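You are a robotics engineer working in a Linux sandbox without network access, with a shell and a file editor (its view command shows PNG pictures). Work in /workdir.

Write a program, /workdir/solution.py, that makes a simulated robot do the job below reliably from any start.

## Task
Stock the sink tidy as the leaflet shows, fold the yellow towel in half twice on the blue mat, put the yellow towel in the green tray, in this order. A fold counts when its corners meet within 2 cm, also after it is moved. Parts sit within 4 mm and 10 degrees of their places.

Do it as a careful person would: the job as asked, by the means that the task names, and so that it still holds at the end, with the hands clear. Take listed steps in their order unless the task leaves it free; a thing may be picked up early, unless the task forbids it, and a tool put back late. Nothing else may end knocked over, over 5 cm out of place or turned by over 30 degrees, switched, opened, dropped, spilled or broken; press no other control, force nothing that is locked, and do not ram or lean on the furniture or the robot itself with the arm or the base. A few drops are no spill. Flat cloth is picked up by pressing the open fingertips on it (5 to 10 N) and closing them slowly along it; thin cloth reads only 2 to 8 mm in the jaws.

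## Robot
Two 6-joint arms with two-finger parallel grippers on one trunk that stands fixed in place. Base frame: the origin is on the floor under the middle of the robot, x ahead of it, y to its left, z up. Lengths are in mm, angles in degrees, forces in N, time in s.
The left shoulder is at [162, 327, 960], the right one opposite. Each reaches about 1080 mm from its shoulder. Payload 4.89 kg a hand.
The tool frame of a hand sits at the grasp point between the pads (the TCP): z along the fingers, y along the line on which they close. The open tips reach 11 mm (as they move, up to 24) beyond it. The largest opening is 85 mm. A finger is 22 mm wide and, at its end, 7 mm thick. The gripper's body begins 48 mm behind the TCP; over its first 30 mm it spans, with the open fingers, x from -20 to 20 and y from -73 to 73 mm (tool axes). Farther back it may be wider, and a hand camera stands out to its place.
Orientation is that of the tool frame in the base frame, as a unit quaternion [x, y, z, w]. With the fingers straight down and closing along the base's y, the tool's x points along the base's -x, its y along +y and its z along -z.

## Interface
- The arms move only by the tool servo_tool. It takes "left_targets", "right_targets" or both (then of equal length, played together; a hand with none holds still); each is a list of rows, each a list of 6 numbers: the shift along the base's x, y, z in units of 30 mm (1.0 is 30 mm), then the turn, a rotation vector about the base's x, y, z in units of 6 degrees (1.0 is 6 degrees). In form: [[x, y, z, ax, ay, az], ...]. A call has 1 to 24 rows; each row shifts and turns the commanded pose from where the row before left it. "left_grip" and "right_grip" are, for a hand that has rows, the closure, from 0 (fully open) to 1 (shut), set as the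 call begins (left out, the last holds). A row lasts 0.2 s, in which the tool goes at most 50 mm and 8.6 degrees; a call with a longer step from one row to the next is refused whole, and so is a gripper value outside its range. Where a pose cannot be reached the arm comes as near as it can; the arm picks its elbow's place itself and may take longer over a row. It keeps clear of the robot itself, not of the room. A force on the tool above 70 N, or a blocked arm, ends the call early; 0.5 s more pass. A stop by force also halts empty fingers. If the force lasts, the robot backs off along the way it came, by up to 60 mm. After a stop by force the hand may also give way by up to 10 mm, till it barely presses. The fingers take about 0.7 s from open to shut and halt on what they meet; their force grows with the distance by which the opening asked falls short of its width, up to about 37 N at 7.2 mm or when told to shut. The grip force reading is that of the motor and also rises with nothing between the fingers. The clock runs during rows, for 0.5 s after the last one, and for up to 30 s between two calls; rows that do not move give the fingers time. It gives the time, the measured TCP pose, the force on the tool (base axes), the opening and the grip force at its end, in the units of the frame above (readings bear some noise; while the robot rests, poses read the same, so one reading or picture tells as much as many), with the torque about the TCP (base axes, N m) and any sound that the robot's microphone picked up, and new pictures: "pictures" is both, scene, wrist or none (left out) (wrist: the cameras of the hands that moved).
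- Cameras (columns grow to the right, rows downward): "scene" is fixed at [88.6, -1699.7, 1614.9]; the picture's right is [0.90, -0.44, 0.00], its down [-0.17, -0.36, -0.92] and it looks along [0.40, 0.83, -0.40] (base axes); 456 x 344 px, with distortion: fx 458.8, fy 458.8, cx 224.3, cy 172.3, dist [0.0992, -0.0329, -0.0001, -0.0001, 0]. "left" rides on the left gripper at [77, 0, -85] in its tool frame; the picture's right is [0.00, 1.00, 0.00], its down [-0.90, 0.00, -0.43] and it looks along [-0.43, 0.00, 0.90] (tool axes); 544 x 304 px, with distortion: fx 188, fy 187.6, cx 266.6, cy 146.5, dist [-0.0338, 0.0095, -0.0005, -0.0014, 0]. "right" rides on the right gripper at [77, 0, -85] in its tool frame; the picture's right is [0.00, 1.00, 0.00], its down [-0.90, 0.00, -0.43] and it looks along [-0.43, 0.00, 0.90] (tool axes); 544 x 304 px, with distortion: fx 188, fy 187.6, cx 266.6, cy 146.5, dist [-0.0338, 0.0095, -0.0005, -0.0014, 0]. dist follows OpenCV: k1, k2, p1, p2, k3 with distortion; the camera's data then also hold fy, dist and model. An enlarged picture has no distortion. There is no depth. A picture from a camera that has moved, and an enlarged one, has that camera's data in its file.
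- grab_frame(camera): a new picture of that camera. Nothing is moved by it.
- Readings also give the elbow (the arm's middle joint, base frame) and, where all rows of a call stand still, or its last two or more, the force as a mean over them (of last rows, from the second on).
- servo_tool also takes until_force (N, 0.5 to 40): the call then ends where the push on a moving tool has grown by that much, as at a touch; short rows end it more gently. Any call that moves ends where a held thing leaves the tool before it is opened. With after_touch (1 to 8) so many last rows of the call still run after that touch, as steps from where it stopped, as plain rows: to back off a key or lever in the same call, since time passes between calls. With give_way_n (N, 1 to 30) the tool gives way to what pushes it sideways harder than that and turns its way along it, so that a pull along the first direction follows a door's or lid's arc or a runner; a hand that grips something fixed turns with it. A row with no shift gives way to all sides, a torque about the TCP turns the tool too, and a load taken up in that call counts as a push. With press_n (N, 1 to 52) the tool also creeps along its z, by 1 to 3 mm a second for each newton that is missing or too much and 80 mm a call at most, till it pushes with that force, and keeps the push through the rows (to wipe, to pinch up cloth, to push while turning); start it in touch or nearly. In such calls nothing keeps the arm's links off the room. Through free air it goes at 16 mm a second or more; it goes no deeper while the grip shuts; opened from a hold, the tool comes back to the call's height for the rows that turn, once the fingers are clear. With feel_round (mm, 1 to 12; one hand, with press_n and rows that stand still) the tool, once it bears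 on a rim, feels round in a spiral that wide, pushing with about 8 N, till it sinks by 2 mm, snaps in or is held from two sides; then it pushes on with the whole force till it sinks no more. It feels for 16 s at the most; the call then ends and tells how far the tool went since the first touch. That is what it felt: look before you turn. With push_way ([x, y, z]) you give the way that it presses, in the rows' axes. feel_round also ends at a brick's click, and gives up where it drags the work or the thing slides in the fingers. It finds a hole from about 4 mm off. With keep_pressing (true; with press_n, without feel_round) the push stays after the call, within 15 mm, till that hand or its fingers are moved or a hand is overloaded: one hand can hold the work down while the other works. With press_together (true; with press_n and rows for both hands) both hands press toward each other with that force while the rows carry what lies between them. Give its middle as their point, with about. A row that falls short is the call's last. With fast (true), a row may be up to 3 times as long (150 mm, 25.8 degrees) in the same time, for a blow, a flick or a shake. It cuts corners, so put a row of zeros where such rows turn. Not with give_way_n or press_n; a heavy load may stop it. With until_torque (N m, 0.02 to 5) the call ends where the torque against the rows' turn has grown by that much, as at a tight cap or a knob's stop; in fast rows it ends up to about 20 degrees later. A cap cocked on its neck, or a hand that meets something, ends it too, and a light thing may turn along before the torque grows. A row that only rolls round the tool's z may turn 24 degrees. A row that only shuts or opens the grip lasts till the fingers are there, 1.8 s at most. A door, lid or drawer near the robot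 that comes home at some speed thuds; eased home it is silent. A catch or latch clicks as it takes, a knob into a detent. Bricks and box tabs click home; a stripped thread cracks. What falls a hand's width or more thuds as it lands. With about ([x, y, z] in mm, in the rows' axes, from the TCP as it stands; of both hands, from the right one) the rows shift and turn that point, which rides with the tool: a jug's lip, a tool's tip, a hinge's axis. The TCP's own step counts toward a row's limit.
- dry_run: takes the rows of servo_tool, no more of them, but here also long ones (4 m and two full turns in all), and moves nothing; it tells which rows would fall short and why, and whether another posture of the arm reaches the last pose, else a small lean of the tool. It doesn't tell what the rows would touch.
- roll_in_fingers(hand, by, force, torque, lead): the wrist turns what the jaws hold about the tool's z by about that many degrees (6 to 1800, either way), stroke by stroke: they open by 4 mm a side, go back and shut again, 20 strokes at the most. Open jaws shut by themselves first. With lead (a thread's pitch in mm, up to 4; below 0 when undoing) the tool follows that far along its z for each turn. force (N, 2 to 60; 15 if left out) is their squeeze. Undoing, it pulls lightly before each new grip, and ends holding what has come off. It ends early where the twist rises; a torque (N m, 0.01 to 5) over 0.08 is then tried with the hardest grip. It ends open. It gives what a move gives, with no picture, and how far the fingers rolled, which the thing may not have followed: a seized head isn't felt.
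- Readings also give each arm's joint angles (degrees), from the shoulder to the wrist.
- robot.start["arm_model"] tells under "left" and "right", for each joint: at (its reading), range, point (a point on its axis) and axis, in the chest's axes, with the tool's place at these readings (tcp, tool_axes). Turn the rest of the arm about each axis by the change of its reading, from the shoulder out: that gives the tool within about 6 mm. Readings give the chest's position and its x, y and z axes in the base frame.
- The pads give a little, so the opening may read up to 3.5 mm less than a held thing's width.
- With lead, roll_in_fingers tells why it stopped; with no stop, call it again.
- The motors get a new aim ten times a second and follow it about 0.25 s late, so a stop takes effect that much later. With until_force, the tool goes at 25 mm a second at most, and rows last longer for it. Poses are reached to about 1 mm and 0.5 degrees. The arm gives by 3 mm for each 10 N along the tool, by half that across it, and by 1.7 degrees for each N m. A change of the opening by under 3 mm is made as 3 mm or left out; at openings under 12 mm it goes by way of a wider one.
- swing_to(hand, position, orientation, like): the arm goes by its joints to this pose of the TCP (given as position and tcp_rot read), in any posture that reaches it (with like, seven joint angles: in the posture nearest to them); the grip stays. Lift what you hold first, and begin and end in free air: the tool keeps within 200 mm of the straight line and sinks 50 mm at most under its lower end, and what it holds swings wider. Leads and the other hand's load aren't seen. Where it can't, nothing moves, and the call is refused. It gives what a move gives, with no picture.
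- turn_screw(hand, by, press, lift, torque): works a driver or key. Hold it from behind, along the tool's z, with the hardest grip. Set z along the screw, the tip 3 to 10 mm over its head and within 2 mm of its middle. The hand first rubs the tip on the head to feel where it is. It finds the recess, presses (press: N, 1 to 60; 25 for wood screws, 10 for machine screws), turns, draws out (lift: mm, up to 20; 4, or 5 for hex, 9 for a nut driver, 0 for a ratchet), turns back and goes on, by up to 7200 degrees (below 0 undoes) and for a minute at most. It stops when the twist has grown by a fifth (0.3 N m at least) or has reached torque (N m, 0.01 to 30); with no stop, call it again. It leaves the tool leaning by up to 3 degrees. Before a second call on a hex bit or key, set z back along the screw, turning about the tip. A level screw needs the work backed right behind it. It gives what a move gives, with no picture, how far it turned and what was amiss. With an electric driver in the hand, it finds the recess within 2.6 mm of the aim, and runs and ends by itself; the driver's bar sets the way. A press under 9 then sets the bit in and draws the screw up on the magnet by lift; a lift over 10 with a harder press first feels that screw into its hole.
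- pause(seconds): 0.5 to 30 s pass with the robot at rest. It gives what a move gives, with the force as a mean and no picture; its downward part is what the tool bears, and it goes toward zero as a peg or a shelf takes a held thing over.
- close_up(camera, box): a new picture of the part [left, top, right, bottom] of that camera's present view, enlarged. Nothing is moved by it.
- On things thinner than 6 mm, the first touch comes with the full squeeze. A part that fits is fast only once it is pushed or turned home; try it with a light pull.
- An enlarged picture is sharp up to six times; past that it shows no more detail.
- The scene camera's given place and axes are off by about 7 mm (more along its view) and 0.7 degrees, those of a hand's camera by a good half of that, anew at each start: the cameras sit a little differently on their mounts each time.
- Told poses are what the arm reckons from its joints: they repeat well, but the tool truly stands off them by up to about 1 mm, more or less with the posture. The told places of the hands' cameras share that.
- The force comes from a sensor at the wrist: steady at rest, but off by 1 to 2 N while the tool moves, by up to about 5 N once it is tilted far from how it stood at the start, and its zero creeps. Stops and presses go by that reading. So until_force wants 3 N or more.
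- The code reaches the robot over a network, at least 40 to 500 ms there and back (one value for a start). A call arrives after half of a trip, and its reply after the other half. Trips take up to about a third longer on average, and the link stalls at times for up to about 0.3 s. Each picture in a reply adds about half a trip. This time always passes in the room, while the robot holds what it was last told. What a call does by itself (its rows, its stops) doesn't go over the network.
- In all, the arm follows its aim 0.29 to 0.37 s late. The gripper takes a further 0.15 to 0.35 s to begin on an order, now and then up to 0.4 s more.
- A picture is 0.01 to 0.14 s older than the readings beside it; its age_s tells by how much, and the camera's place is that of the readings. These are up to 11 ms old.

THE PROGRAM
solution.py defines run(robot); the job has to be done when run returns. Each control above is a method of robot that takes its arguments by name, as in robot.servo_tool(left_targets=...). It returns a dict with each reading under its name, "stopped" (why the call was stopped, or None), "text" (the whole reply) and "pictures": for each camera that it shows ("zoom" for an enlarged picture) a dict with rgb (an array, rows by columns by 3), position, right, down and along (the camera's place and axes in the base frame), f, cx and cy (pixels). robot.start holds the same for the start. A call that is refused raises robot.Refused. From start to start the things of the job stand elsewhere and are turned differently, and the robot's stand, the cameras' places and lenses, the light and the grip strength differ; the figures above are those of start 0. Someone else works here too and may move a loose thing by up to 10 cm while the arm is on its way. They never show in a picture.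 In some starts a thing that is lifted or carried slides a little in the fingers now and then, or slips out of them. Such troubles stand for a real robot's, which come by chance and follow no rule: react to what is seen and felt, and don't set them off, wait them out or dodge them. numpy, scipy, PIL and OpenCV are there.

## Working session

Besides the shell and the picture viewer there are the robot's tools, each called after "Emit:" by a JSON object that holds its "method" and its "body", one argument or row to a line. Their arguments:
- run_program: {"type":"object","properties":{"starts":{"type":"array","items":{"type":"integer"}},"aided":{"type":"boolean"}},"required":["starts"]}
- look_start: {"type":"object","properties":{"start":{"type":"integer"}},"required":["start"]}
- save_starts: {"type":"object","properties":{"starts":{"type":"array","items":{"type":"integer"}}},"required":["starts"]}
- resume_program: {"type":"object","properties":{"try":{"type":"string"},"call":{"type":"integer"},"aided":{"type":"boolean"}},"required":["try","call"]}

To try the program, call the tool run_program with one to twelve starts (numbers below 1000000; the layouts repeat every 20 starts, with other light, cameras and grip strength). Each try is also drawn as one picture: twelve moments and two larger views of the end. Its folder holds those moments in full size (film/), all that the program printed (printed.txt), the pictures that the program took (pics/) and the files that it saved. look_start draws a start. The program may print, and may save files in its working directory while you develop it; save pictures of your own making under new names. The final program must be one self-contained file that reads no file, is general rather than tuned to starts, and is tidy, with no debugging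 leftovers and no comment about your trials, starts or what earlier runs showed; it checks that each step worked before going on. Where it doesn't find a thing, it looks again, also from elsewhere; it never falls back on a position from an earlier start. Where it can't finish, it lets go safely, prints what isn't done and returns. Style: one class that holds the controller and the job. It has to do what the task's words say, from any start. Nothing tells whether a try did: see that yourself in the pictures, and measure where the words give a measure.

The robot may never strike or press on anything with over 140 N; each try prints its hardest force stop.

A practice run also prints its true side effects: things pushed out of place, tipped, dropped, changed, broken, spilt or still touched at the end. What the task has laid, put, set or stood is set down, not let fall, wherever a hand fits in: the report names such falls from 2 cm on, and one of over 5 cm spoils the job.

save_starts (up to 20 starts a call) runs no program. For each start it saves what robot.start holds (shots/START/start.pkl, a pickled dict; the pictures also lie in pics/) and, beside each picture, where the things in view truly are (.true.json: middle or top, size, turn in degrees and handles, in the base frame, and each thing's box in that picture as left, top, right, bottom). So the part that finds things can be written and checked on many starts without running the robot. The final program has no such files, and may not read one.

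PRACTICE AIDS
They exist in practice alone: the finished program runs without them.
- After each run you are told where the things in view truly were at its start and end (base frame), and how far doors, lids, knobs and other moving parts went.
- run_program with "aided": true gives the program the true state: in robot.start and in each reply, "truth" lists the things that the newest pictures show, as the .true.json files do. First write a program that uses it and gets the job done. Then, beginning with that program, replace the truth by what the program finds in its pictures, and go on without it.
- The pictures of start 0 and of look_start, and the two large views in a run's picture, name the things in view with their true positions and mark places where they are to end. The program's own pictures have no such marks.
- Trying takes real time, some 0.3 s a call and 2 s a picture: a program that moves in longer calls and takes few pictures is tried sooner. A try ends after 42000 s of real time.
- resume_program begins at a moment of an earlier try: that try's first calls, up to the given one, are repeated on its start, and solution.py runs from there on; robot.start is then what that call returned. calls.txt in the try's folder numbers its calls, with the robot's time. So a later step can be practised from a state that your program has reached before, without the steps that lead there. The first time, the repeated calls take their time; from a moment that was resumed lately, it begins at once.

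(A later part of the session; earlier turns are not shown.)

```bash
cd /workdir && sed -n 421,900p src/cloth.py
```

```text
        return rim, {(i, j): self.square_corner(rim, i * back, j * self.left_of(back))[0] for i in (1, -1) for j in (1, -1)}

    def take_edge(self, ends, way, kind, margins, width=0):
        """Pinches the towel's edge that faces `way`, each hand so far from its end. Returns the ends as last seen,
        and a function that gives the hands' poses on the mat at another, opposite edge."""
        def grips(yaws):
            middle, _, out = self.facing(ends, way)
            return {hand: (point + 5 * out + margins[hand] * self.unit(middle - point), -out,
                           self.near_turn(self.bearing(out) + 90, yaws[hand], 180)) for hand, point in ends.items()}

        def place(target):
            goal, _, faces = self.facing(target, -out)
            turn = self.near_turn(self.bearing(-faces) - self.bearing(out), 0)
            sides = {hand: (q[:2] - middle) @ self.left_of(out) for hand, q in now.items()}
            return {hand: self.pose(goal + self.left_of(-faces) * (sides[hand] + np.sign(sides[hand]) * slack / 2), TABLE, q[3] + turn,
                                    self.heading(q[3] + turn) * (q[4:] @ self.heading(q[3]))) for hand, q in now.items()}, faces

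        for _ in range(3):
            yaws = self.hover(grips(dict.fromkeys(HANDS, 0)), kind, flip=True)
            ends = self.sight_ends(ends, way)
            if not ends:
                break
            if self.pinch(grips(yaws), kind):
                (middle, length, out), now = self.facing(ends, way), {hand: self.where(hand) for hand in HANDS}
                slack = max(width - length, 1)
                return ends, place
            self.let_go(HANDS, way=way)
        raise Trouble("the towel's edge was not gripped at both ends")

    def release(self, poses, way, height=13):
        """Lets go of a held edge, and strokes its curl out along `way` as far as these poses."""
        self.jaws(poses, 28)
        self.must(self.follow([{hand: (q + [*way * ahead, up, 0, 0, 0], None) for hand, q in poses.items()}
                               for ahead, up in ((-4, height), (6, 50), (6, 90))], step=15))

    def land(self, poses, way, inset):
        """Brings the held edge down on the one that faces `way`, and lets go."""
        self.glide(poses, way, [(-inset - 8, 27), (-inset, 13)], step=16, rest=1)
        self.release(poses, way)

    def lies_at(self, hand, spot):
        """Whether a hand's camera shows the towel on the mat at a spot."""
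        towel, bare, _ = self.top_view(self.look_down(hand, spot, 50), spot, 50)[42:59, 42:59].mean((0, 1))
        return towel > bare

    def shove(self, hand, point, shift):
        """Slides the folded towel: the shut fingers glide on the mat and push at a point of its closed edge."""
        way = self.unit(shift)
        start = self.fit({hand: (self.pose(point - 17 * way, TABLE + 2, self.bearing(way) + 90), self.left_of(way))}, 0, True)[hand]
        start[2] += 11 * np.sin(np.radians(np.hypot(*start[4:])))
        end = start + [*shift, 0, 0, 0, 0]
        self.travel(hand, start + [0, 0, 40, 0, 0, 0], 0, TABLE + 70)
        self.must(self.move({hand: [start + [0, 0, 12, 0, 0, 0], start]}, step=16))
        self.must(self.move({hand: [start, start, end + [*(10 * way), 0, 0, 0, 0]]}, step=8, rest=1, press_n=4, push_way=[0, 0, -1]))
        self.must(self.move({hand: [end + [0, 0, 5, 0, 0, 0], end + [0, 0, 70, 0, 0, 0]]}, step=24))

    def jut_out(self, hand, middle, side, overhang):
        """Slides the folded towel by its back edge till its front corner on that side juts out so far over the
        table's edge, and towards the side where it has more room. Returns its corners."""
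        for _ in range(5):
            rim, corners = self.find_quad(hand, middle)
            lack = self.depth(corners[-1, side]) - BRINK + overhang
            if lack < 7:
                return corners
            room = {j: self.distance(np.c_[np.linspace(corners[-1, j], corners[1, j], 9), np.zeros(9)]).min() for j in (1, -1)}
            drift = np.clip((min(room[side], 46) - min(room[-side], 40)) / 100 - 0.04, -0.25, 0.15)
            edge = self.unit(corners[1, -side] - corners[1, side])
            point = rim[np.argmin(np.linalg.norm(rim - corners[1, side] - 44 * edge, axis=1))]
            self.shove(hand, point, (1.05 * lack + 5) * (drift * side * self.aside - self.back))
            middle = sum(corners.values()) / 4 - lack / 2 * self.back
        raise Trouble("the towel could not be slid to the table's edge")

    def scoop_pose(self, corner, inward, yaw):
        """The pose at which the lower of the open fingers lies under a corner that juts out over the table's edge."""
        (cos, sin), oblique = self.heading(52), abs(inward @ self.aside)
        point = corner + self.variant["depth"] * inward
        point += self.back * min(14 * oblique ** 4, BRINK - 5 - 11 * oblique - self.depth(point))
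        return self.pose(point + inward * (28 * cos + 5.6 * sin), TABLE - 1 + 28 * sin - 5.6 * cos, yaw, 52 * inward)

    def scoop(self, hand, goal):
        """Takes all layers of a jutting corner by their faces: the lower finger comes up under it, and the jaws
        shut. Returns the spot of the lying cloth that the fingertips hold."""
        inward = self.unit(goal[4:])
        away = -36 * inward - 8 * self.back
        self.travel(hand, goal + [*away, 50, 0, 0, 0], 56, TABLE + 70)
        self.must(self.move({hand: [goal + [*away, -10, 0, 0, 0], goal + [*away, -28, 0, 0, 0], goal + [0, 0, -28, 0, 0, 0]]}, step=14))
        self.must(self.move({hand: [goal]}, step=10, rest=1))
        self.jaws([hand], 0, rows=3)
        if not self.holds([hand], 1.0):
            raise Trouble("the towel's corner was not gripped")
        return goal[:2] - 2 * inward

    def fold_once(self):
        """Hangs the towel from its back edge, draws it up over the table's front edge till its tail lies on the
        mat, and turns the held edge over onto that."""
        corners, opening = self.find_quad("right", self.spot(170))[1], 42
        held = {hand: corners[1, SIDE[hand] * np.sign(self.aside @ [-1, 1])] for hand in HANDS}
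        if abs(self.facing(held, self.back)[1] - WIDTH) > 70:
            raise Trouble("the towel does not lie flat")
        place = self.take_edge(held, self.back, (1, opening), dict.fromkeys(HANDS, self.variant["margin"]), WIDTH)[1]
        tail = {hand: self.spot(30, np.sign((held[hand] - held[OTHER[hand]]) @ self.aside) * WIDTH / 2) for hand in HANDS}
        poses, way = place(tail)
        start = (sum(self.where(hand) - poses[hand] for hand in HANDS) / 2)[:2] @ way
        self.glide(poses, way, [(start + 5, 50)], step=24)
        for _ in range(3):
            self.glide(poses, way, [(-50, 260), (50, 375), (100, 380)], step=36, rest=3)
            self.glide(poses, way, [(100, 290), (40, 270), (-100, 235), (-262, 190)], step=30)
            self.glide(poses, way, [(-257, 170), (-175, 105), (-100, 55)], step=24, rest=1)
            ends = self.sight_ends(tail, way, 60, 22)
            if ends and abs(self.facing(ends, way)[1] - WIDTH) < 22:
                return self.land(*place({hand: end - self.variant["nest"] * self.aside for hand, end in ends.items()}), opening - 8)
        raise Trouble("the towel's lower half did not lie flat")

    def fold_twice(self):
        """Turns one half of the doubled towel over onto the other: one hand scoops up the open corner, and the
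        other pinches the closed one."""
        side, kind = self.variant["side"], (2, 50)
        front = "right" if self.back[1] > 0.5 else "left"
        front = OTHER[front] if self.variant.get("swap") else front
        rear = OTHER[front]
        corners = self.jut_out(rear, self.spot(120), side, 36)
        held, far = ({front: corners[-1, j], rear: corners[1, j]} for j in (side, -side))
        way = self.facing(held, -side * self.aside)[2]
        along = self.unit(held[rear] - held[front])
        yaws = {hand: self.near_turn(self.bearing(way) + 90, self.azimuth(hand, held[hand]), 180) for hand in HANDS}
        self.park(rear)
        for skew in side * np.array([0, 10, 20, 30]):
            goal = self.scoop_pose(held[front], self.heading(self.bearing(way) + skew), yaws[front] + skew)
            balls, radii, _ = self.arm(front, goal - [*(36 * way), 28, 0, 0, 0], 56)
            if (self.distance(balls) - radii).min() > 5:
                break
        spots, yaws[front] = {front: self.scoop(front, goal)}, goal[3]
        for _ in range(3):
            yaw = self.hover({rear: (held[rear] - 5 * way - 20 * along, way, yaws[rear])}, kind, flip=True)[rear]
            held[rear] = (self.find_end(rear, held[rear], -way, along, 30) or [held[rear]])[0]
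            if self.pinch({rear: (held[rear] - 5 * way - 20 * along, way, yaw)}, kind):
                break
            self.let_go([rear], way=-way)
        else:
            raise Trouble("the towel's closed corner was not gripped")
        spots[rear], yaws[rear] = held[rear] + (kind[1] - 8) * way - 20 * along, yaw
        offsets = {hand: np.array([way, along]) @ (spots[hand] - held[hand]) for hand in HANDS}

        def over(ends, share, height):
            """The hands' poses at a share of their way to the mirror images of their spots at these ends."""
            edge = self.unit(ends[rear] - ends[front])
            out = self.facing(ends, way)[2]
            turn = self.near_turn(self.bearing(out) - self.bearing(way), 0)
            return {hand: self.pose(spots[hand] + share * (ends[hand] + offsets[hand] @ [-out, edge] - spots[hand]), TABLE + height,
                                    yaws[hand] + share * (turn - 2 * skew * (hand == front))) for hand in HANDS}

        self.must(self.follow([{hand: (q, None) for hand, q in over(far, share, height).items()}
                               for share, height in ((0.06, 40), (0.27, 74), (0.57, 83), (0.8, 57))], step=22, rest=1))
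        inset = kind[1] - 8
        self.land({hand: q + [*way * (inset - self.variant["short"]), 0, 0, 0, 0] for hand, q in over(far, 1, 0).items()}, way, inset)

    def plan_carry(self, hand, side):
        """The bearing of the folded towel's diagonal in the tray, and the place of its open corner."""
        middle, angle = self.blocks["green tray"][:2]
        plans = []
        for turn, skew, shift in itertools.product((0, 180), (0, -8, 8), (0, -12, 12)):
            diagonal = self.near_turn(angle, self.bearing(self.back), 180) - 36.5 * side + turn + skew
            poses = [self.pose(middle + self.heading(diagonal) * (ahead + shift), TABLE + z, self.near_turn(diagonal - 90, 0, 180))
                     for ahead, z in ((130, 225), (-80, 45))]
            cost = sum(self.options(hand, q)[1][0] for q in poses) + turn / 12 + 2 * abs(skew) + abs(shift)
            plans.append((cost, diagonal, tuple(middle + self.heading(diagonal) * (shift - 122))))
        _, diagonal, end = min(plans)
        return diagonal, np.array(end)

    def put_in_tray(self):
        """Scoops up the four corners together and lays the hanging towel into the green tray."""
        hand, side = "right", -self.variant["side"]
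        self.find_tray(hand)
        diagonal, end = self.plan_carry(hand, side)
        corners = self.jut_out(hand, self.spot(110, 70 * side), side, 36)
        corner = corners[-1, side]
        inward = self.unit(corners[1, -side] - corner)
        turn = self.near_turn(diagonal - self.bearing(inward), 0)
        yaw = self.near_turn(self.bearing(inward) - 90, self.azimuth(hand, corner) - turn / 2, 180)
        spot = self.scoop(hand, self.scoop_pose(corner, inward, yaw))
        inset = (spot - corner) @ inward
        self.glide({hand: self.pose(spot, TABLE, yaw)}, inward, [(14, 70), (45, 150), (90, 240)], step=26)
        self.blocks["green tray"] = (*self.blocks["green tray"][:3], FOOT)
        way = -self.heading(diagonal)
        self.lay({hand: self.pose(end - inset * way, FOOT + 6, yaw + turn)}, way, 245 - inset)
        self.release({hand: self.pose(end - 22 * way, FOOT, yaw + turn)}, way, 18)
        self.find_quad(hand, self.blocks["green tray"][0])

    def fold_towel(self):
        self.find_lane()
        self.spread_out()
        self.fold_once()
        self.fold_twice()
        self.put_in_tray()
```

```bash
cd /workdir && cat src/tidy.py && cat dev5.py dev6.py dev7.py
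```

```text
from sight import *


class Tidy:
    def socket(self, name):
        return np.r_[self.tidy[:2] + PARTS[name][5] * self.heading(self.tidy[2]), self.tidy[2]]

    def note_part(self, name, place, foot=FOOT):
        ratio, profile = PARTS[name][1:3]
        wide = 2 * max(r for _, r in profile)
        self.parts[name] = place
        self.blocks[name] = (place[:2], place[2], (wide * (ratio or 0.9), wide * (1 if ratio else 0.9)), foot + profile[-1][0])

    def note_tidy(self, place):
        self.tidy = place
        self.blocks["tidy"] = (place[:2], place[2], (282, 64), FOOT + 22)
        self.blocks["tall socket"] = (self.socket("bottle")[:2], place[2], (50, 50), FOOT + 37)

    def overview(self, hand, stocked):
        """Finds the tidy and the parts that are not yet in it."""
        middle, angle = self.blocks["brown tray"][:2]
        yaw = min((angle + 180 * k for k in range(-2, 3)), key=lambda a: abs(a - self.bearing(self.back)))
        for shift, height in ((0, 280), (-50, 350), (50, 350)):
            self.view(hand, middle + shift * self.heading(yaw), height, yaw)
            self.calibrate(hand)
            picture = self.look(hand, self.ring(FOOT, 230) + [*middle, 0])
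            tidy = self.find_tidy(picture, np.r_[middle, yaw])
            if tidy is None:
                continue
            self.note_tidy(tidy)
            places = {name: self.find_part(picture, name, np.r_[middle, tidy[2]], 250) for name in PARTS if name not in stocked}
            for name, place in places.items():
                if place is not None:
                    self.note_part(name, place)
            if all(place is not None for place in places.values()):
                return
        raise Trouble("the tidy or one of its parts was not found")

    def grip_pose(self, name, place, turn, pitch, foot=FOOT):
        yaw = place[2] + turn
        q = self.pose(place, foot + PARTS[name][3] + 10 + 5 * np.sin(np.radians(pitch)), yaw, pitch * self.heading(yaw))
        q[:3] += 10 * self.rotation(q).apply(UP)
        return q

    def plan_grip(self, name, hands):
        """The hand, its turn against the part and its pitch that best reach both the part and its socket."""
        ratio, width = PARTS[name][1], PARTS[name][4]
        self.blocks.pop(name, None)
        place, socket = self.parts[name], self.socket(name)
        place[2] = socket[2] + ((place[2] - socket[2] + 90) % 180 - 90 if ratio else 0)
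        plans = []
        for hand in hands:
            for turn in range(-360, 361, 180 if ratio else 30):
                for pitch in range(0, 37, 6):
                    poses = np.array([self.grip_pose(name, spot, turn, pitch, FOOT + rise)
                                      for spot, rises in ((place, (0, 75)), (socket, (7, 75))) for rise in rises])
                    free, slack = self.room(hand, poses, width + 14)
                    cost = pitch + 3 * max(0, 15 - slack.min()) + 3 * max(0, 6 - free.min()) + abs(poses[0, 3] - self.where(hand)[3]) / 12
                    plans.append((cost + 12 * (turn % 180 > 0), hand, turn, pitch))
        self.note_part(name, place)
        return min(plans)

    def see_socket(self, name, picture):
        """Sights the tidy anew, from close above a socket."""
        socket = self.socket(name)
        points, ways = self.tidy_outline()
        points = points - [PARTS[name][5], 0, 0]
        seen = self.sample(picture["clear"], self.project(picture, self.placed(points, socket)))[0] > 0.5
        place, contrast = self.snap(picture, (points[seen], ways[seen]), self.placed, socket, (4, 4, 0.4))
        if contrast < 0.17 or np.linalg.norm((place - socket)[:2]) > 6.5:
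            raise Trouble("the tidy is no longer where it was")
        self.note_tidy(np.r_[place[:2] - PARTS[name][5] * self.heading(place[2]), place[2]])

    def close_look(self, hand, place):
        return self.look(hand, np.vstack([self.ring(z, 65) + [*place[:2], 0] for z in (FOOT, FOOT + 60)]))

    def take(self, name, hand):
        """Grips a part. Returns the turn and the pitch of the hand."""
        _, _, profile, height, width, _, _ = PARTS[name]
        opening = width + 18
        for _ in range(4):
            _, _, turn, pitch = self.plan_grip(name, [hand])
            aim = self.parts[name]
            self.travel(hand, self.grip_pose(name, aim, turn, pitch, FOOT + profile[-1][0] - height + 14), opening)
            place = self.find_part(self.close_look(hand, aim), name, aim, 12)
            if place is None:
                raise Trouble(f"the {name} is no longer where it was")
            self.note_part(name, place)
            if np.linalg.norm((place - aim)[:2]) < 6:
                break
        else:
            raise Trouble(f"the {name} could not be sighted")
        del self.blocks[name]
        goal = self.grip_pose(name, place, turn, pitch)
        self.move({hand: [np.r_[goal[:2], self.where(hand)[2] - 8, goal[3:]]]})
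        self.must(self.move({hand: [goal]}, step=5, until_force=8))
        self.jaws([hand], width - (11 if name == "block" else 7), rows=7)
        if self.state[hand + "_finger_gap"] > width + 3 or self.state[hand + "_grasp_force"] < 3:
            raise Trouble(f"the {name} was not gripped")
        return turn, pitch

    def carry(self, name, hand, turn, pitch, start, end):
        """Carries a gripped part low over the other things, from one place to above another."""
        footprint = self.lines(self.ring(0, max(r for _, r in PARTS[name][2]), PARTS[name][1]), pitch=8)[0]
        under = self.placed(footprint, np.linspace(start, end, 20))
        high = FOOT + PARTS[name][6] + 9
        while self.distance(under + high * UP).min() < 7:
            high += 4
        self.must(self.move({hand: [self.grip_pose(name, spot, turn, pitch, high) for spot in (start, end)]}, step=25, rest=1))

    def lower(self, hand, goal):
        """Lowers a gripped part till it stands. Returns how far above its goal that is."""
        if not self.move({hand: [goal + [0, 0, 22, 0, 0, 0]]}, step=8, until_force=5):
            self.move({hand: [goal - [0, 0, 2, 0, 0, 0]]}, step=3, until_force=4)
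        return self.where(hand)[2] - goal[2]

    def insert(self, name, hand, goal):
        """Lowers a part into its socket, and feels for the way in where it lands on the rim."""
        rim = PARTS[name][6] - 12
        self.move({hand: [np.r_[goal[:2], self.where(hand)[2], goal[3:]]]})
        if self.lower(hand, goal) > rim:
            self.servo(**{hand + "_targets": STILL * 3}, press_n=8, feel_round=5, push_way=[0, 0, -1])
            if self.where(hand)[2] - goal[2] > rim:
                raise Trouble(f"the {name} does not go into its socket")

    def leave(self, name, hand):
        _, _, profile, height, width, _, _ = PARTS[name]
        self.jaws([hand], width + 10)
        self.move({hand: [self.where(hand) + [0, 0, profile[-1][0] - height + 16, 0, 0, 0]]}, step=25, rest=1)

    def put(self, name, hand, turn, pitch):
        """Sets the gripped part into its socket, or back where it stood if that fails."""
        held = self.state[hand + "_finger_gap"]
        self.carry(name, hand, turn, pitch, self.parts[name], self.socket(name))
        if self.state[hand + "_finger_gap"] < held - 3 or self.state[hand + "_grasp_force"] < 2:
            raise Trouble(f"the {name} slipped out of the fingers")
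        try:
            picture = self.close_look(hand, self.socket(name))
            foot = FOOT + self.where(hand)[2] - self.grip_pose(name, self.tidy, turn, pitch)[2]
            body = np.vstack([self.ring(foot + z, r + 2, PARTS[name][1]) for z, r in PARTS[name][2]])
            self.hide(picture, self.placed(body, self.socket(name))[0])
            self.see_socket(name, picture)
            self.insert(name, hand, self.grip_pose(name, self.socket(name), turn, pitch, SEAT))
        except Trouble:
            self.carry(name, hand, turn, pitch, self.socket(name), self.parts[name])
            self.lower(hand, self.grip_pose(name, self.parts[name], turn, pitch, TABLE))
            raise
        finally:
            self.leave(name, hand)

    def seated(self, name, hand):
        picture = self.close_look(hand, self.socket(name))
        place = self.find_part(picture, name, self.socket(name), 12, SEAT)
        return place is not None and np.linalg.norm((place - self.socket(name))[:2]) < 9

    def stock_tidy(self):
        middle = self.blocks["brown tray"][0]
        hand = "left" if self.back[0] > 0.5 or self.back[1] < 0 else "right"
        self.park(OTHER[hand])
        self.overview(hand, [])
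        stocked = []
        for name in PARTS:
            for attempt in range(4):
                try:
                    if attempt:
                        self.overview(hand, stocked)
                    self.put(name, hand, *self.take(name, hand))
                    if self.seated(name, hand):
                        break
                except Trouble as trouble:
                    print(trouble)
                    self.jaws([hand], PARTS[name][4] + 18)
            else:
                raise Trouble(f"the {name} is not in the tidy")
            self.note_part(name, self.socket(name), SEAT)
            stocked.append(name)
        self.park(hand)
"""logging harness: uses truth only for printing"""
import sys; sys.path[:0]=['/workdir','/workdir/src']
from tidy import *
import pickle,traceback
I=lambda a: np.round(a).astype(int).tolist()
R1=lambda a: np.round(a,1).tolist()
NM=dict(zip(PARTS,('small dish soap bottle','wooden palm brush','black sink stopper','blue scouring block','pink soap bar')))
class Spy:
    def __init__(s,robot,job): s.r=robot; s.job=job; s.start=robot.start; s.Refused=robot.Refused
    def __getattr__(s,k):
        def f(**a):
            r=getattr(s.r,k)(**a); s.job.calls+=1
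            for t in r.get('truth') or []: s.job.T[t['name']]=t
            if r.get('truth') is not None and r.get('pictures'): s.job.truth=r['truth']
            if k=='servo_tool' and (r['stopped'] or 'feel_round' in a or 'sound' in r['text'] or 'reach' in r['text']):
                s.job.say('   !',r['t'],(r['stopped'] or '')[:70],[l[:200] for l in r['text'].split('\n') if not l.startswith(('left_','right_','t:','chest','left joints','right joints','stopped'))][:4])
            return r
        return f
class Log:
    def setup(s,robot):
        s.calls=0; s.T={}; s.k=0; s.truth=None; s.log=open('log.txt','w'); s.robot=Spy(robot,s); s.state=dict(robot.start); s.blocks={}; s.parts={}; s.mounts={h:(np.zeros(4),-1) for h in HANDS}; s.gains={h:np.ones(3,np.float32) for h in HANDS}
    def say(s,*a): print(*a,file=s.log,flush=True)
    def look(s,hand,points=None,raw=False):
        p=super().look(hand,points,raw); s.k+=1; who=sys._getframe(1).f_code.co_name
        f=sys._getframe(1)
        while who in('close_look','look_down','find_outline','find_tip','sight_ends','find_end','lies_at','<dictcomp>'): f=f.f_back; who=f.f_code.co_name
        name=f'{s.k:03d}_{who}{hand[0]}'; p['name']=name
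        pickle.dump({'pic':p,'state':{k:v for k,v in s.state.items() if k not in('pictures','arm_model')},'truth':s.truth,'me':{k:v for k,v in vars(s).items() if k in('back','aside','origin','blocks','tidy','parts','lane','gains','mounts')}},open(name+'.pkl','wb'))
        s.say(' pic',name,'call',s.calls); return p
    def move(s,ways,step=46,gap=None,**k):
        P=s.spread(ways,step); n=len(next(iter(P.values()))); g=gap if gap is not None else 30
        w=[(h[0],I([x.min() for x in s.room(h,P[h],g)])) for h in P]; ap=s.apart(*[P[h] if h in P else np.repeat(s.where(h)[None],n,0) for h in HANDS],g).min()
        r=super().move(ways,step,gap,**k); e=R1([np.linalg.norm((s.where(h)-ways[h][-1])[:3]) for h in ways])
        s.say('  mv',sys._getframe(1).f_code.co_name,s.state['t'],{h[0]:I(ways[h][-1]) for h in ways},w,'ap',round(ap),'err',e,'gap',[s.state[h+'_finger_gap'] for h in HANDS],(r or '')[:40])
        return r
    def err(s,name,place,add=0):
        t=s.T.get(name)
        if t is None or place is None: return place if place is None else I(place)
        d=place[:2]-t['centre'][:2]; a=s.heading(s.T['white sink tidy']['yaw']+90) if 'white sink tidy' in s.T else np.array([1,0])
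        return R1([d@a,d@[-a[1],a[0]],(place[2]-t['yaw']-90+90)%180-90])
    def find_part(s,picture,name,near,reach,foot=FOOT):
        r=super().find_part(picture,name,near,reach,foot); s.say('   part',name,s.err(NM[name],r),'score',round(float(s.sc),2),round(float(s.ct),2)); return r
    def find_tidy(s,*a):
        r=super().find_tidy(*a); s.say('   tidy',s.err('white sink tidy',r),'score',round(float(s.sc),2),round(float(s.ct),2)); return r
    def see_socket(s,name,picture):
        try: super().see_socket(name,picture)
        finally:
            t=s.T.get('white sink tidy'); a=s.heading(t['yaw']+90); d=s.socket(name)[:2]-t['centre'][:2]
            s.say('   socket',name,R1([d@a-PARTS[name][5],d@[-a[1],a[0]],(s.tidy[2]-t['yaw'])%180-90]),round(float(s.ct),2))
    def search(s,*a):
        r=super().search(*a); s.sc=r[1]; return r
    def survey(s):
        super().survey(); s.say('survey back',np.round(s.back,3),'origin',I(s.origin),{k:(I(v[0]),round(v[1]),I(v[2])) for k,v in s.blocks.items() if isinstance(k,str)},'')
    def take(s,name,hand):
        r=super().take(name,hand); s.say('TOOK',name,r,s.state[hand+'_finger_gap'],s.state[hand+'_grasp_force']); return r
    def jaws(s,hands,gap,rows=1):
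        super().jaws(hands,gap,rows); s.say('  jaws',gap,[(s.state[h+'_finger_gap'],s.state[h+'_grasp_force']) for h in hands])
    def bias(s):
        s.nb=getattr(s,'nb',0)+1; b=3*s.heading(s.nb*100); s.say('BIAS',R1(b)); return np.r_[b,0,0,0,0]
    def seated(s,name,hand):
        r=super().seated(name,hand); t=s.T.get(NM[name]); w=s.T.get('white sink tidy')
        if t and w:
            a=s.heading(w['yaw']+90); d=np.array(t['centre'][:2])-w['centre'][:2]; s.say('SEATED',name,r,R1([d@a-PARTS[name][5],d@[-a[1],a[0]]]),t['foot_top_z'],t['tilt'],'t',s.state['t'])
        return r
    def snap(s,*a):
        r=super().snap(*a); s.ct=r[1]; return r
    def calibrate(s,hand):
        super().calibrate(hand); s.say('   mount',hand,R1(s.mounts[hand][0]),round(float(s.mounts[hand][1]),2),round(float(s.ct),2))
"""cloth logging harness: uses truth only for printing"""
from dev5 import *
from cloth import *
from devlib import index
class CLog(Log):
    C=None
    def wf(s,p):
        p=np.atleast_2d(p); d=p[:,:2]-s.spot(0); return np.c_[d@s.back,d@s.aside,p[:,2:3]-741]
    def corners(s):
        t=[t for t in s.truth or [] if t['name']=='yellow towel']
        if t: s.C=np.array(t[0]['own_corners']); s.op=t[0]['lies_open']; return s.C
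    def peek(s,tag,p=None,half=230):
        if p is None: im=s.robot.grab_frame(camera='scene')['pictures']['scene']
        else:
            S=s.robot.start['pictures'].get('scene') or s.robot.grab_frame(camera='scene')['pictures']['scene']; u=s.project(S,np.array(p,float)); r=half*S['f']/np.linalg.norm(np.array(p)-S['position'])
< truncated lines 261-295 >
....near_turn(r[1]-s.bearing(s.back),0)),round(r[2])),c is not None and [(i,I(s.wf(c[i])[0]-[*s.wf(p)[0],0])) for i in range(4) if np.linalg.norm(c[i,:2]-p)<60 and c[i,2]<785]); return r

    def stretch(s,hand,shift):
        f0=[s.state[h+'_ft_force'] for h in HANDS]; r=super().stretch(hand,shift); f1=[s.state[h+'_ft_force'] for h in HANDS]; c=s.peek('taut',(s.where('left')+s.where('right'))[:3]/2-[0,0,190])
        s.say('TAUT',round(r),R1((np.array(f1)-f0)[:,:2]@s.unit(shift)),c is not None and [(int(i),s.intool(h,c[i])) for h in HANDS for i in [np.linalg.norm(c-s.where(h)[:3],axis=1).argmin()]]); return r

    def find_outline(s,hand,middle,reach,z=TABLE+2):
        o=super().find_outline(hand,middle,reach,z); c=s.corners(); who=sys._getframe(1).f_code.co_name
        if c is not None and who not in('find_tip','find_end'):
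            D=lambda i,j: round(np.linalg.norm(c[i]-c[j]))
            s.say('SHEET',who,I(s.wf(c)),s.op,'d12,d03',D(1,2),D(0,3),'spread',max(D(i,j) for i in range(4) for j in range(4)),'t',s.state['t'],'call',s.calls)
        return o
    def lies_at(s,hand,spot):
        r=super().lies_at(hand,spot); c=s.corners(); s.say('LIES',r,{h[0]:s.state[h+'_finger_gap'] for h in HANDS},c is not None and I(s.wf(c)),'t',s.state['t'],'call',s.calls); return r
    def find_tray(s,hand):
        b=s.blocks['green tray']; super().find_tray(hand); a=s.blocks['green tray']; t=s.T.get('linen tray')
        s.say('TRAY',[(I(x[0]-t['top'][:2]),round((x[1]-t['yaw'])%180-90,1),I(x[2])) for x in (b,a)] if t else (b,a))
    def shot(s,tag,h):
        rot,tcp=s.tool(h); z=Sight.look(s,h,rot.apply([(55,80,60),(55,-80,60),(-10,70,-15),(-10,-70,-15)])+tcp)
        s.k+=1; cv2.imwrite(f'{s.k:03d}_{tag}.png',z['rgb'][::-1,::-1,::-1]); c=s.corners()
        s.say('SHOT',tag,c is not None and I(s.wf(c)),c is not None and s.held(c,[h]),s.state[h+'_finger_gap'],I(s.wf(s.where(h))[0]),'t',s.state['t'],'call',s.calls)
    def scoop(s,hand,goal):
        try: return super().scoop(hand,goal)
        finally: s.shot('scoop',hand)
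    def find_brink(s,p):
        o=s.spot(0); super().find_brink(p); s.say('BRINK',R1(o),R1(s.spot(0)),round(s.bearing(s.back),1),round(float(s.ct),2))
    def find_quad(s,*a):
        r=super().find_quad(*a); s.say('QUAD',{k:I(s.wf(p)[0]) for k,p in r[1].items()}); return r
    def find_lane(s):
        super().find_lane(); s.say('LANE',I(s.spot(140)))
"""helpers for resumed cloth experiments"""
from dev6 import *
import glob,re,ast
class Res(CLog):
    def restore(s,robot,run,k=-1):
        s.setup(robot); D=pickle.load(open(sorted(glob.glob(f'/workdir/runs/{run}/[0-9]*.pkl'))[k],'rb')); vars(s).update(D['me'])
        for h,m in re.findall(r'mount (\w+) (\[.*?\])',open(f'/workdir/runs/{run}/log.txt').read()): s.mounts[h]=(np.array(ast.literal_eval(m)),0.5)
        if not hasattr(s,'lane'): s.lane=(np.array(ast.literal_eval(re.findall(r'LANE (.*)',open(f'/workdir/runs/{run}/log.txt').read())[0]))-s.origin)@s.aside
        s.wait(0.5); s.robot.start=dict(s.state,pictures={h:robot.grab_frame(camera=h)['pictures'][h] for h in HANDS})
    def zoom(s,tag,p,half=120,cam='scene'):
        if cam=='scene':
            if not hasattr(s,'scene'): s.scene=s.robot.grab_frame(camera='scene')['pictures']['scene']
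            u=s.project(s.scene,np.array(p,float)); r=half*s.scene['f']/np.linalg.norm(np.array(p)-s.scene['position'])
            z=s.robot.close_up(camera='scene',box=[int(u[0]-r),int(u[1]-r*.75),int(u[0]+r),int(u[1]+r*.75)])['pictures']['zoom']
        else: z=Sight.look(s,cam,s.ring(p[2],half)+[*p[:2],0])
        s.k+=1; cv2.imwrite(f'{s.k:03d}_{tag}.png',z['rgb'][:,:,::-1]); c=s.corners()
        if c is not None: s.say('ZOOM',tag,I(s.wf(c)),s.op,'t',s.state['t'],'call',s.calls); print(tag,I(s.wf(c)),s.state['t'],s.calls)
        return c
    def wait(s,t): s.state.update(s.robot.pause(seconds=t))
```

```bash
cd /workdir && ls runs | tail -30 && cat tmp/cs.sh tmp/pk.py tmp/tv.py tmp/ed.py && nproc && free -g
```

```text
046_start249
046_start250
046_start252
046_start254
046_start256
047_start256
048_start256
049_start256
050_start256
051_start256
052_start256
053_start256
054_start256
055_start256
056_start256
057_start256
058_start256
059_start256
060_start260
060_start261
060_start262
060_start263
060_start265
060_start266
060_start267
060_start271
060_start273
060_start275
060_start276
060_start278
#!/bin/bash
# cs.sh RUN pattern
for d in /workdir/runs/$1_start*; do echo "== ${d##*start}"; grep -E "^($2)" $d/log.txt | sed 's/, /,/g' | cut -c1-${3:-200}; done
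# pk.py cols height glob... : montage of pkl/png pictures (wrist pictures turned upright)
import sys,cv2,glob,pickle,numpy as np
cols,h=int(sys.argv[1]),int(sys.argv[2]); T=[]; w=int(h*1.5)
for g in sys.argv[3:]:
    for f in sorted(glob.glob('/workdir/runs/'+g)):
        im=cv2.imread(f) if f.endswith('png') else pickle.load(open(f,'rb'))['pic']['rgb'][::-1,::-1,::-1]
        k=min(w/im.shape[1],h/im.shape[0]); im=cv2.resize(im,(int(im.shape[1]*k),int(im.shape[0]*k)),interpolation=cv2.INTER_AREA)
        im=np.pad(im,((0,h-im.shape[0]),(0,w-im.shape[1]),(0,0))).copy(); p=f.split('/')
        cv2.putText(im,p[3].replace('_start','/')+' '+p[-1][:-4],(3,12),0,.42,(255,255,255),1); T.append(im)
T+=[0*T[0]]*(-len(T)%cols); cv2.imwrite('/workdir/tmp/m.png',np.vstack([np.hstack(T[i:i+cols]) for i in range(0,len(T),cols)]))
# tv.py glob... : top views with the towel mask, in the work frame
import sys; sys.path[:0]=['/workdir','/workdir/src']
from cloth import *
import glob,pickle
class V(Motion,Sight,Cloth): pass
def load(f):
    D=pickle.load(open(f,'rb')); v=V(); vars(v).update(D['me']); v.state=D['state']; return v,D
if __name__=='__main__':
  T=[]; cols=int(sys.argv[1]); half=int(sys.argv[2]); n0,e0=map(float,sys.argv[3].split(','))
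  for g in sys.argv[4:]:
    for f in sorted(glob.glob('/workdir/runs/'+g)):
        v,D=load(f); p=D['pic']; m=v.spot(n0,e0).round()
        im=v.sample(p['rgb'],v.project(p,v.grid(m,half,742))).copy(); L=v.top_view(p,m,half)
        cv2.drawContours(im,cv2.findContours(L[...,0].astype(np.uint8),cv2.RETR_LIST,cv2.CHAIN_APPROX_NONE)[0],-1,(255,0,0),1)
        for t in D['truth'] or []:
            if t['name']=='yellow towel':
                for i,c in enumerate(t['own_corners']): cv2.circle(im,tuple(int(x) for x in c[:2]-m+half),2,[(0,0,255),(0,255,0),(255,0,255),(0,255,255)][i],-1)
        im=im.transpose(1,0,2)[::-1,::-1,::-1].copy(); q=f.split('/'); cv2.putText(im,q[3].replace('_start','/')+' '+q[-1][:-4],(3,12),0,.42,(255,255,255),1); T.append(im)
  T+=[0*T[0]]*(-len(T)%cols); cv2.imwrite('/workdir/tmp/m.png',np.vstack([np.hstack(T[i:i+cols]) for i in range(0,len(T),cols)]))
import re
class Ed:
    def __init__(e,f): e.f=f; e.s=open(f).read()
    def rep(e,a,b,n=1):
        assert e.s.count(a)==n,(e.s.count(a),a); e.s=e.s.replace(a,b); return e
    def method(e,name,new):
        m=re.search(r'    def '+name+r'\(.*?(?=\n    (?:def |@static)|\Z)',e.s,re.S); e.s=e.s[:m.start()]+new.strip('\n')+'\n'+e.s[m.end():]; return e
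    def save(e): open(e.f,'w').write(e.s)
2
               total        used        free      shared  buff/cache   available
Mem:               3           0           3           0           0           3
Swap:              0           0           0
```

```bash
cd /workdir; cat dev6.py | sed -n 18,60p | cut -c1-330; ls runs/060_start262/; python3 tmp/pk.py 4 250 '060_start2*/*_spread_out?.pkl'
```

```text
        if c is not None: s.say('PEEK',tag,I(s.wf(c)),s.op)
        return c
    def intool(s,h,c):
        q=s.where(h); return I(s.rotation(q).inv().apply(c-q[:3]))
    def find_corners(s,p,m,half):
        r=super().find_corners(p,m,half); c=s.corners(); o=[]
        for sc,pl in r[:3]:
            if c is None: o.append((round(float(sc),2),)); continue
            d=np.linalg.norm(c[:,:2]-pl[:2],axis=1); i=d.argmin(); o.append((round(float(sc),2),f'c{i}',round(d[i]),int(c[i,2]-741),I(pl[2:]-s.bearing(s.back))))
        s.say('CORN',sys._getframe(1).f_code.co_name,o,'c2',c is not None and I(s.wf(c[2])[0])); return r
    def servo(s,**o):
        r=super().servo(**o)
        if 'press_n' in o:
            L=sys._getframe(2).f_locals
            s.say('   press',r['t'],[R1([s.where(h)[2]-TABLE,s.where(h)[4:]@L['grips'][h][1],r[h+'_finger_gap'],r[h+'_ft_force'][2],L['imbalance'](h)]) for h in L['grips']] if 'imbalance' in L else '')
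        return r
    def pinch(s,grips,stages):
        r=super().pinch(grips,stages); s.say('PINCH',stages,{h[0]:(I(s.wf(s.where(h))[0]),I(s.where(h)[3:]),s.state[h+'_finger_gap']) for h in grips},'t',s.state['t'],'call',s.calls); return r
    def held(s,c,hands): return [(h[0],int(i),s.intool(h,c[i])) for h in hands for i in range(4) if np.linalg.norm(c[i]-s.where(h)[:3])<45]
    def glide(s,poses,way,path,**k):
        super().glide(poses,way,path,**k); who=sys._getframe(1).f_code.co_name
        if who=='fold_once' and k.get('rest')==3 or who=='lay':
            c=s.peek(who+('_hang' if path[-1][1]>100 else '_down'),[*s.spot(50),780] if len(poses)>1 else s.where(next(iter(poses)))[:3]-[0,0,60],300 if len(poses)>1 else 200); s.say('HELD',c is not None and s.held(c,poses),'t',s.state['t'],'call',s.calls)
    def find_end(s,hand,near,way,side,reach):
        r=super().find_end(hand,near,way,side,reach); c=s.corners(); f=sys._getframe(1)
        while f.f_code.co_name in('sight_ends','<dictcomp>'): f=f.f_back
        p=near if r is None else r[0]
        s.say('END',f.f_code.co_name,hand[0],r is not None and (I(s.wf(p)[0]),round(r[1])),c is not None and [(i,I(s.wf(c[i])[0]-[*s.wf(p)[0],0])) for i in range(4) if np.linalg.norm(c[i,:2]-p)<60 and c[i,2]<775]); return r

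    def find_tip(s,hand,near,way,reach=40,chord=22):
        r=super().find_tip(hand,near,way,reach,chord); c=s.corners(); who=sys._getframe(1).f_code.co_name; who=sys._getframe(2).f_code.co_name if who=='sight_ends' else who
        p=near if r is None else r[0]
        s.say('TIP',who,hand[0],r is not None and (I(s.wf(p)[0]),round(s.near_turn(r[1]-s.bearing(s.back),0)),round(r[2])),c is not None and [(i,I(s.wf(c[i])[0]-[*s.wf(p)[0],0])) for i in range(4) if np.linalg.norm(c[i,:2]-p)<60 and c[i,2]<785]); return r

    def stretch(s,hand,shift):
        f0=[s.state[h+'_ft_force'] for h in HANDS]; r=super().stretch(hand,shift); f1=[s.state[h+'_ft_force'] for h in HANDS]; c=s.peek('taut',(s.where('left')+s.where('right'))[:3]/2-[0,0,190])
        s.say('TAUT',round(r),R1((np.array(f1)-f0)[:,:2]@s.unit(shift)),c is not None and [(int(i),s.intool(h,c[i])) for h in HANDS for i in [np.linalg.norm(c-s.where(h)[:3],axis=1).argmin()]]); return r

    def find_outline(s,hand,middle,reach,z=TABLE+2):
        o=super().find_outline(hand,middle,reach,z); c=s.corners(); who=sys._getframe(1).f_code.co_name
        if c is not None and who not in('find_tip','find_end'):
            D=lambda i,j: round(np.linalg.norm(c[i]-c[j]))
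            s.say('SHEET',who,I(s.wf(c)),s.op,'d12,d03',D(1,2),D(0,3),'spread',max(D(i,j) for i in range(4) for j in range(4)),'t',s.state['t'],'call',s.calls)
001_calibratel.pkl
002_surveyl.pkl
003_calibrater.pkl
004_surveyr.pkl
005_surveyl.pkl
006_surveyr.pkl
007_calibratel.pkl
008_spread_outl.pkl
009_spread_outl.pkl
010_straddlel.pkl
011_take_firstr.pkl
012_taut.png
013_find_quadr.pkl
014_take_edgel.pkl
015_take_edger.pkl
016_fold_once_hang.png
017_fold_oncel.pkl
018_fold_oncer.pkl
019_fold_once_hang.png
020_fold_oncel.pkl
021_fold_oncer.pkl
022_find_quadr.pkl
023_find_quadr.pkl
024_find_quadr.pkl
025_find_quadr.pkl
026_scoop.png
027_fold_twicer.pkl
028_find_trayr.pkl
029_find_quadr.pkl
030_find_quadr.pkl
031_scoop.png
032_lay_hang.png
033_lay_down.png
034_find_quadr.pkl
calls.txt
film
film.png
log.txt
pics
printed.txt
solution.py
```

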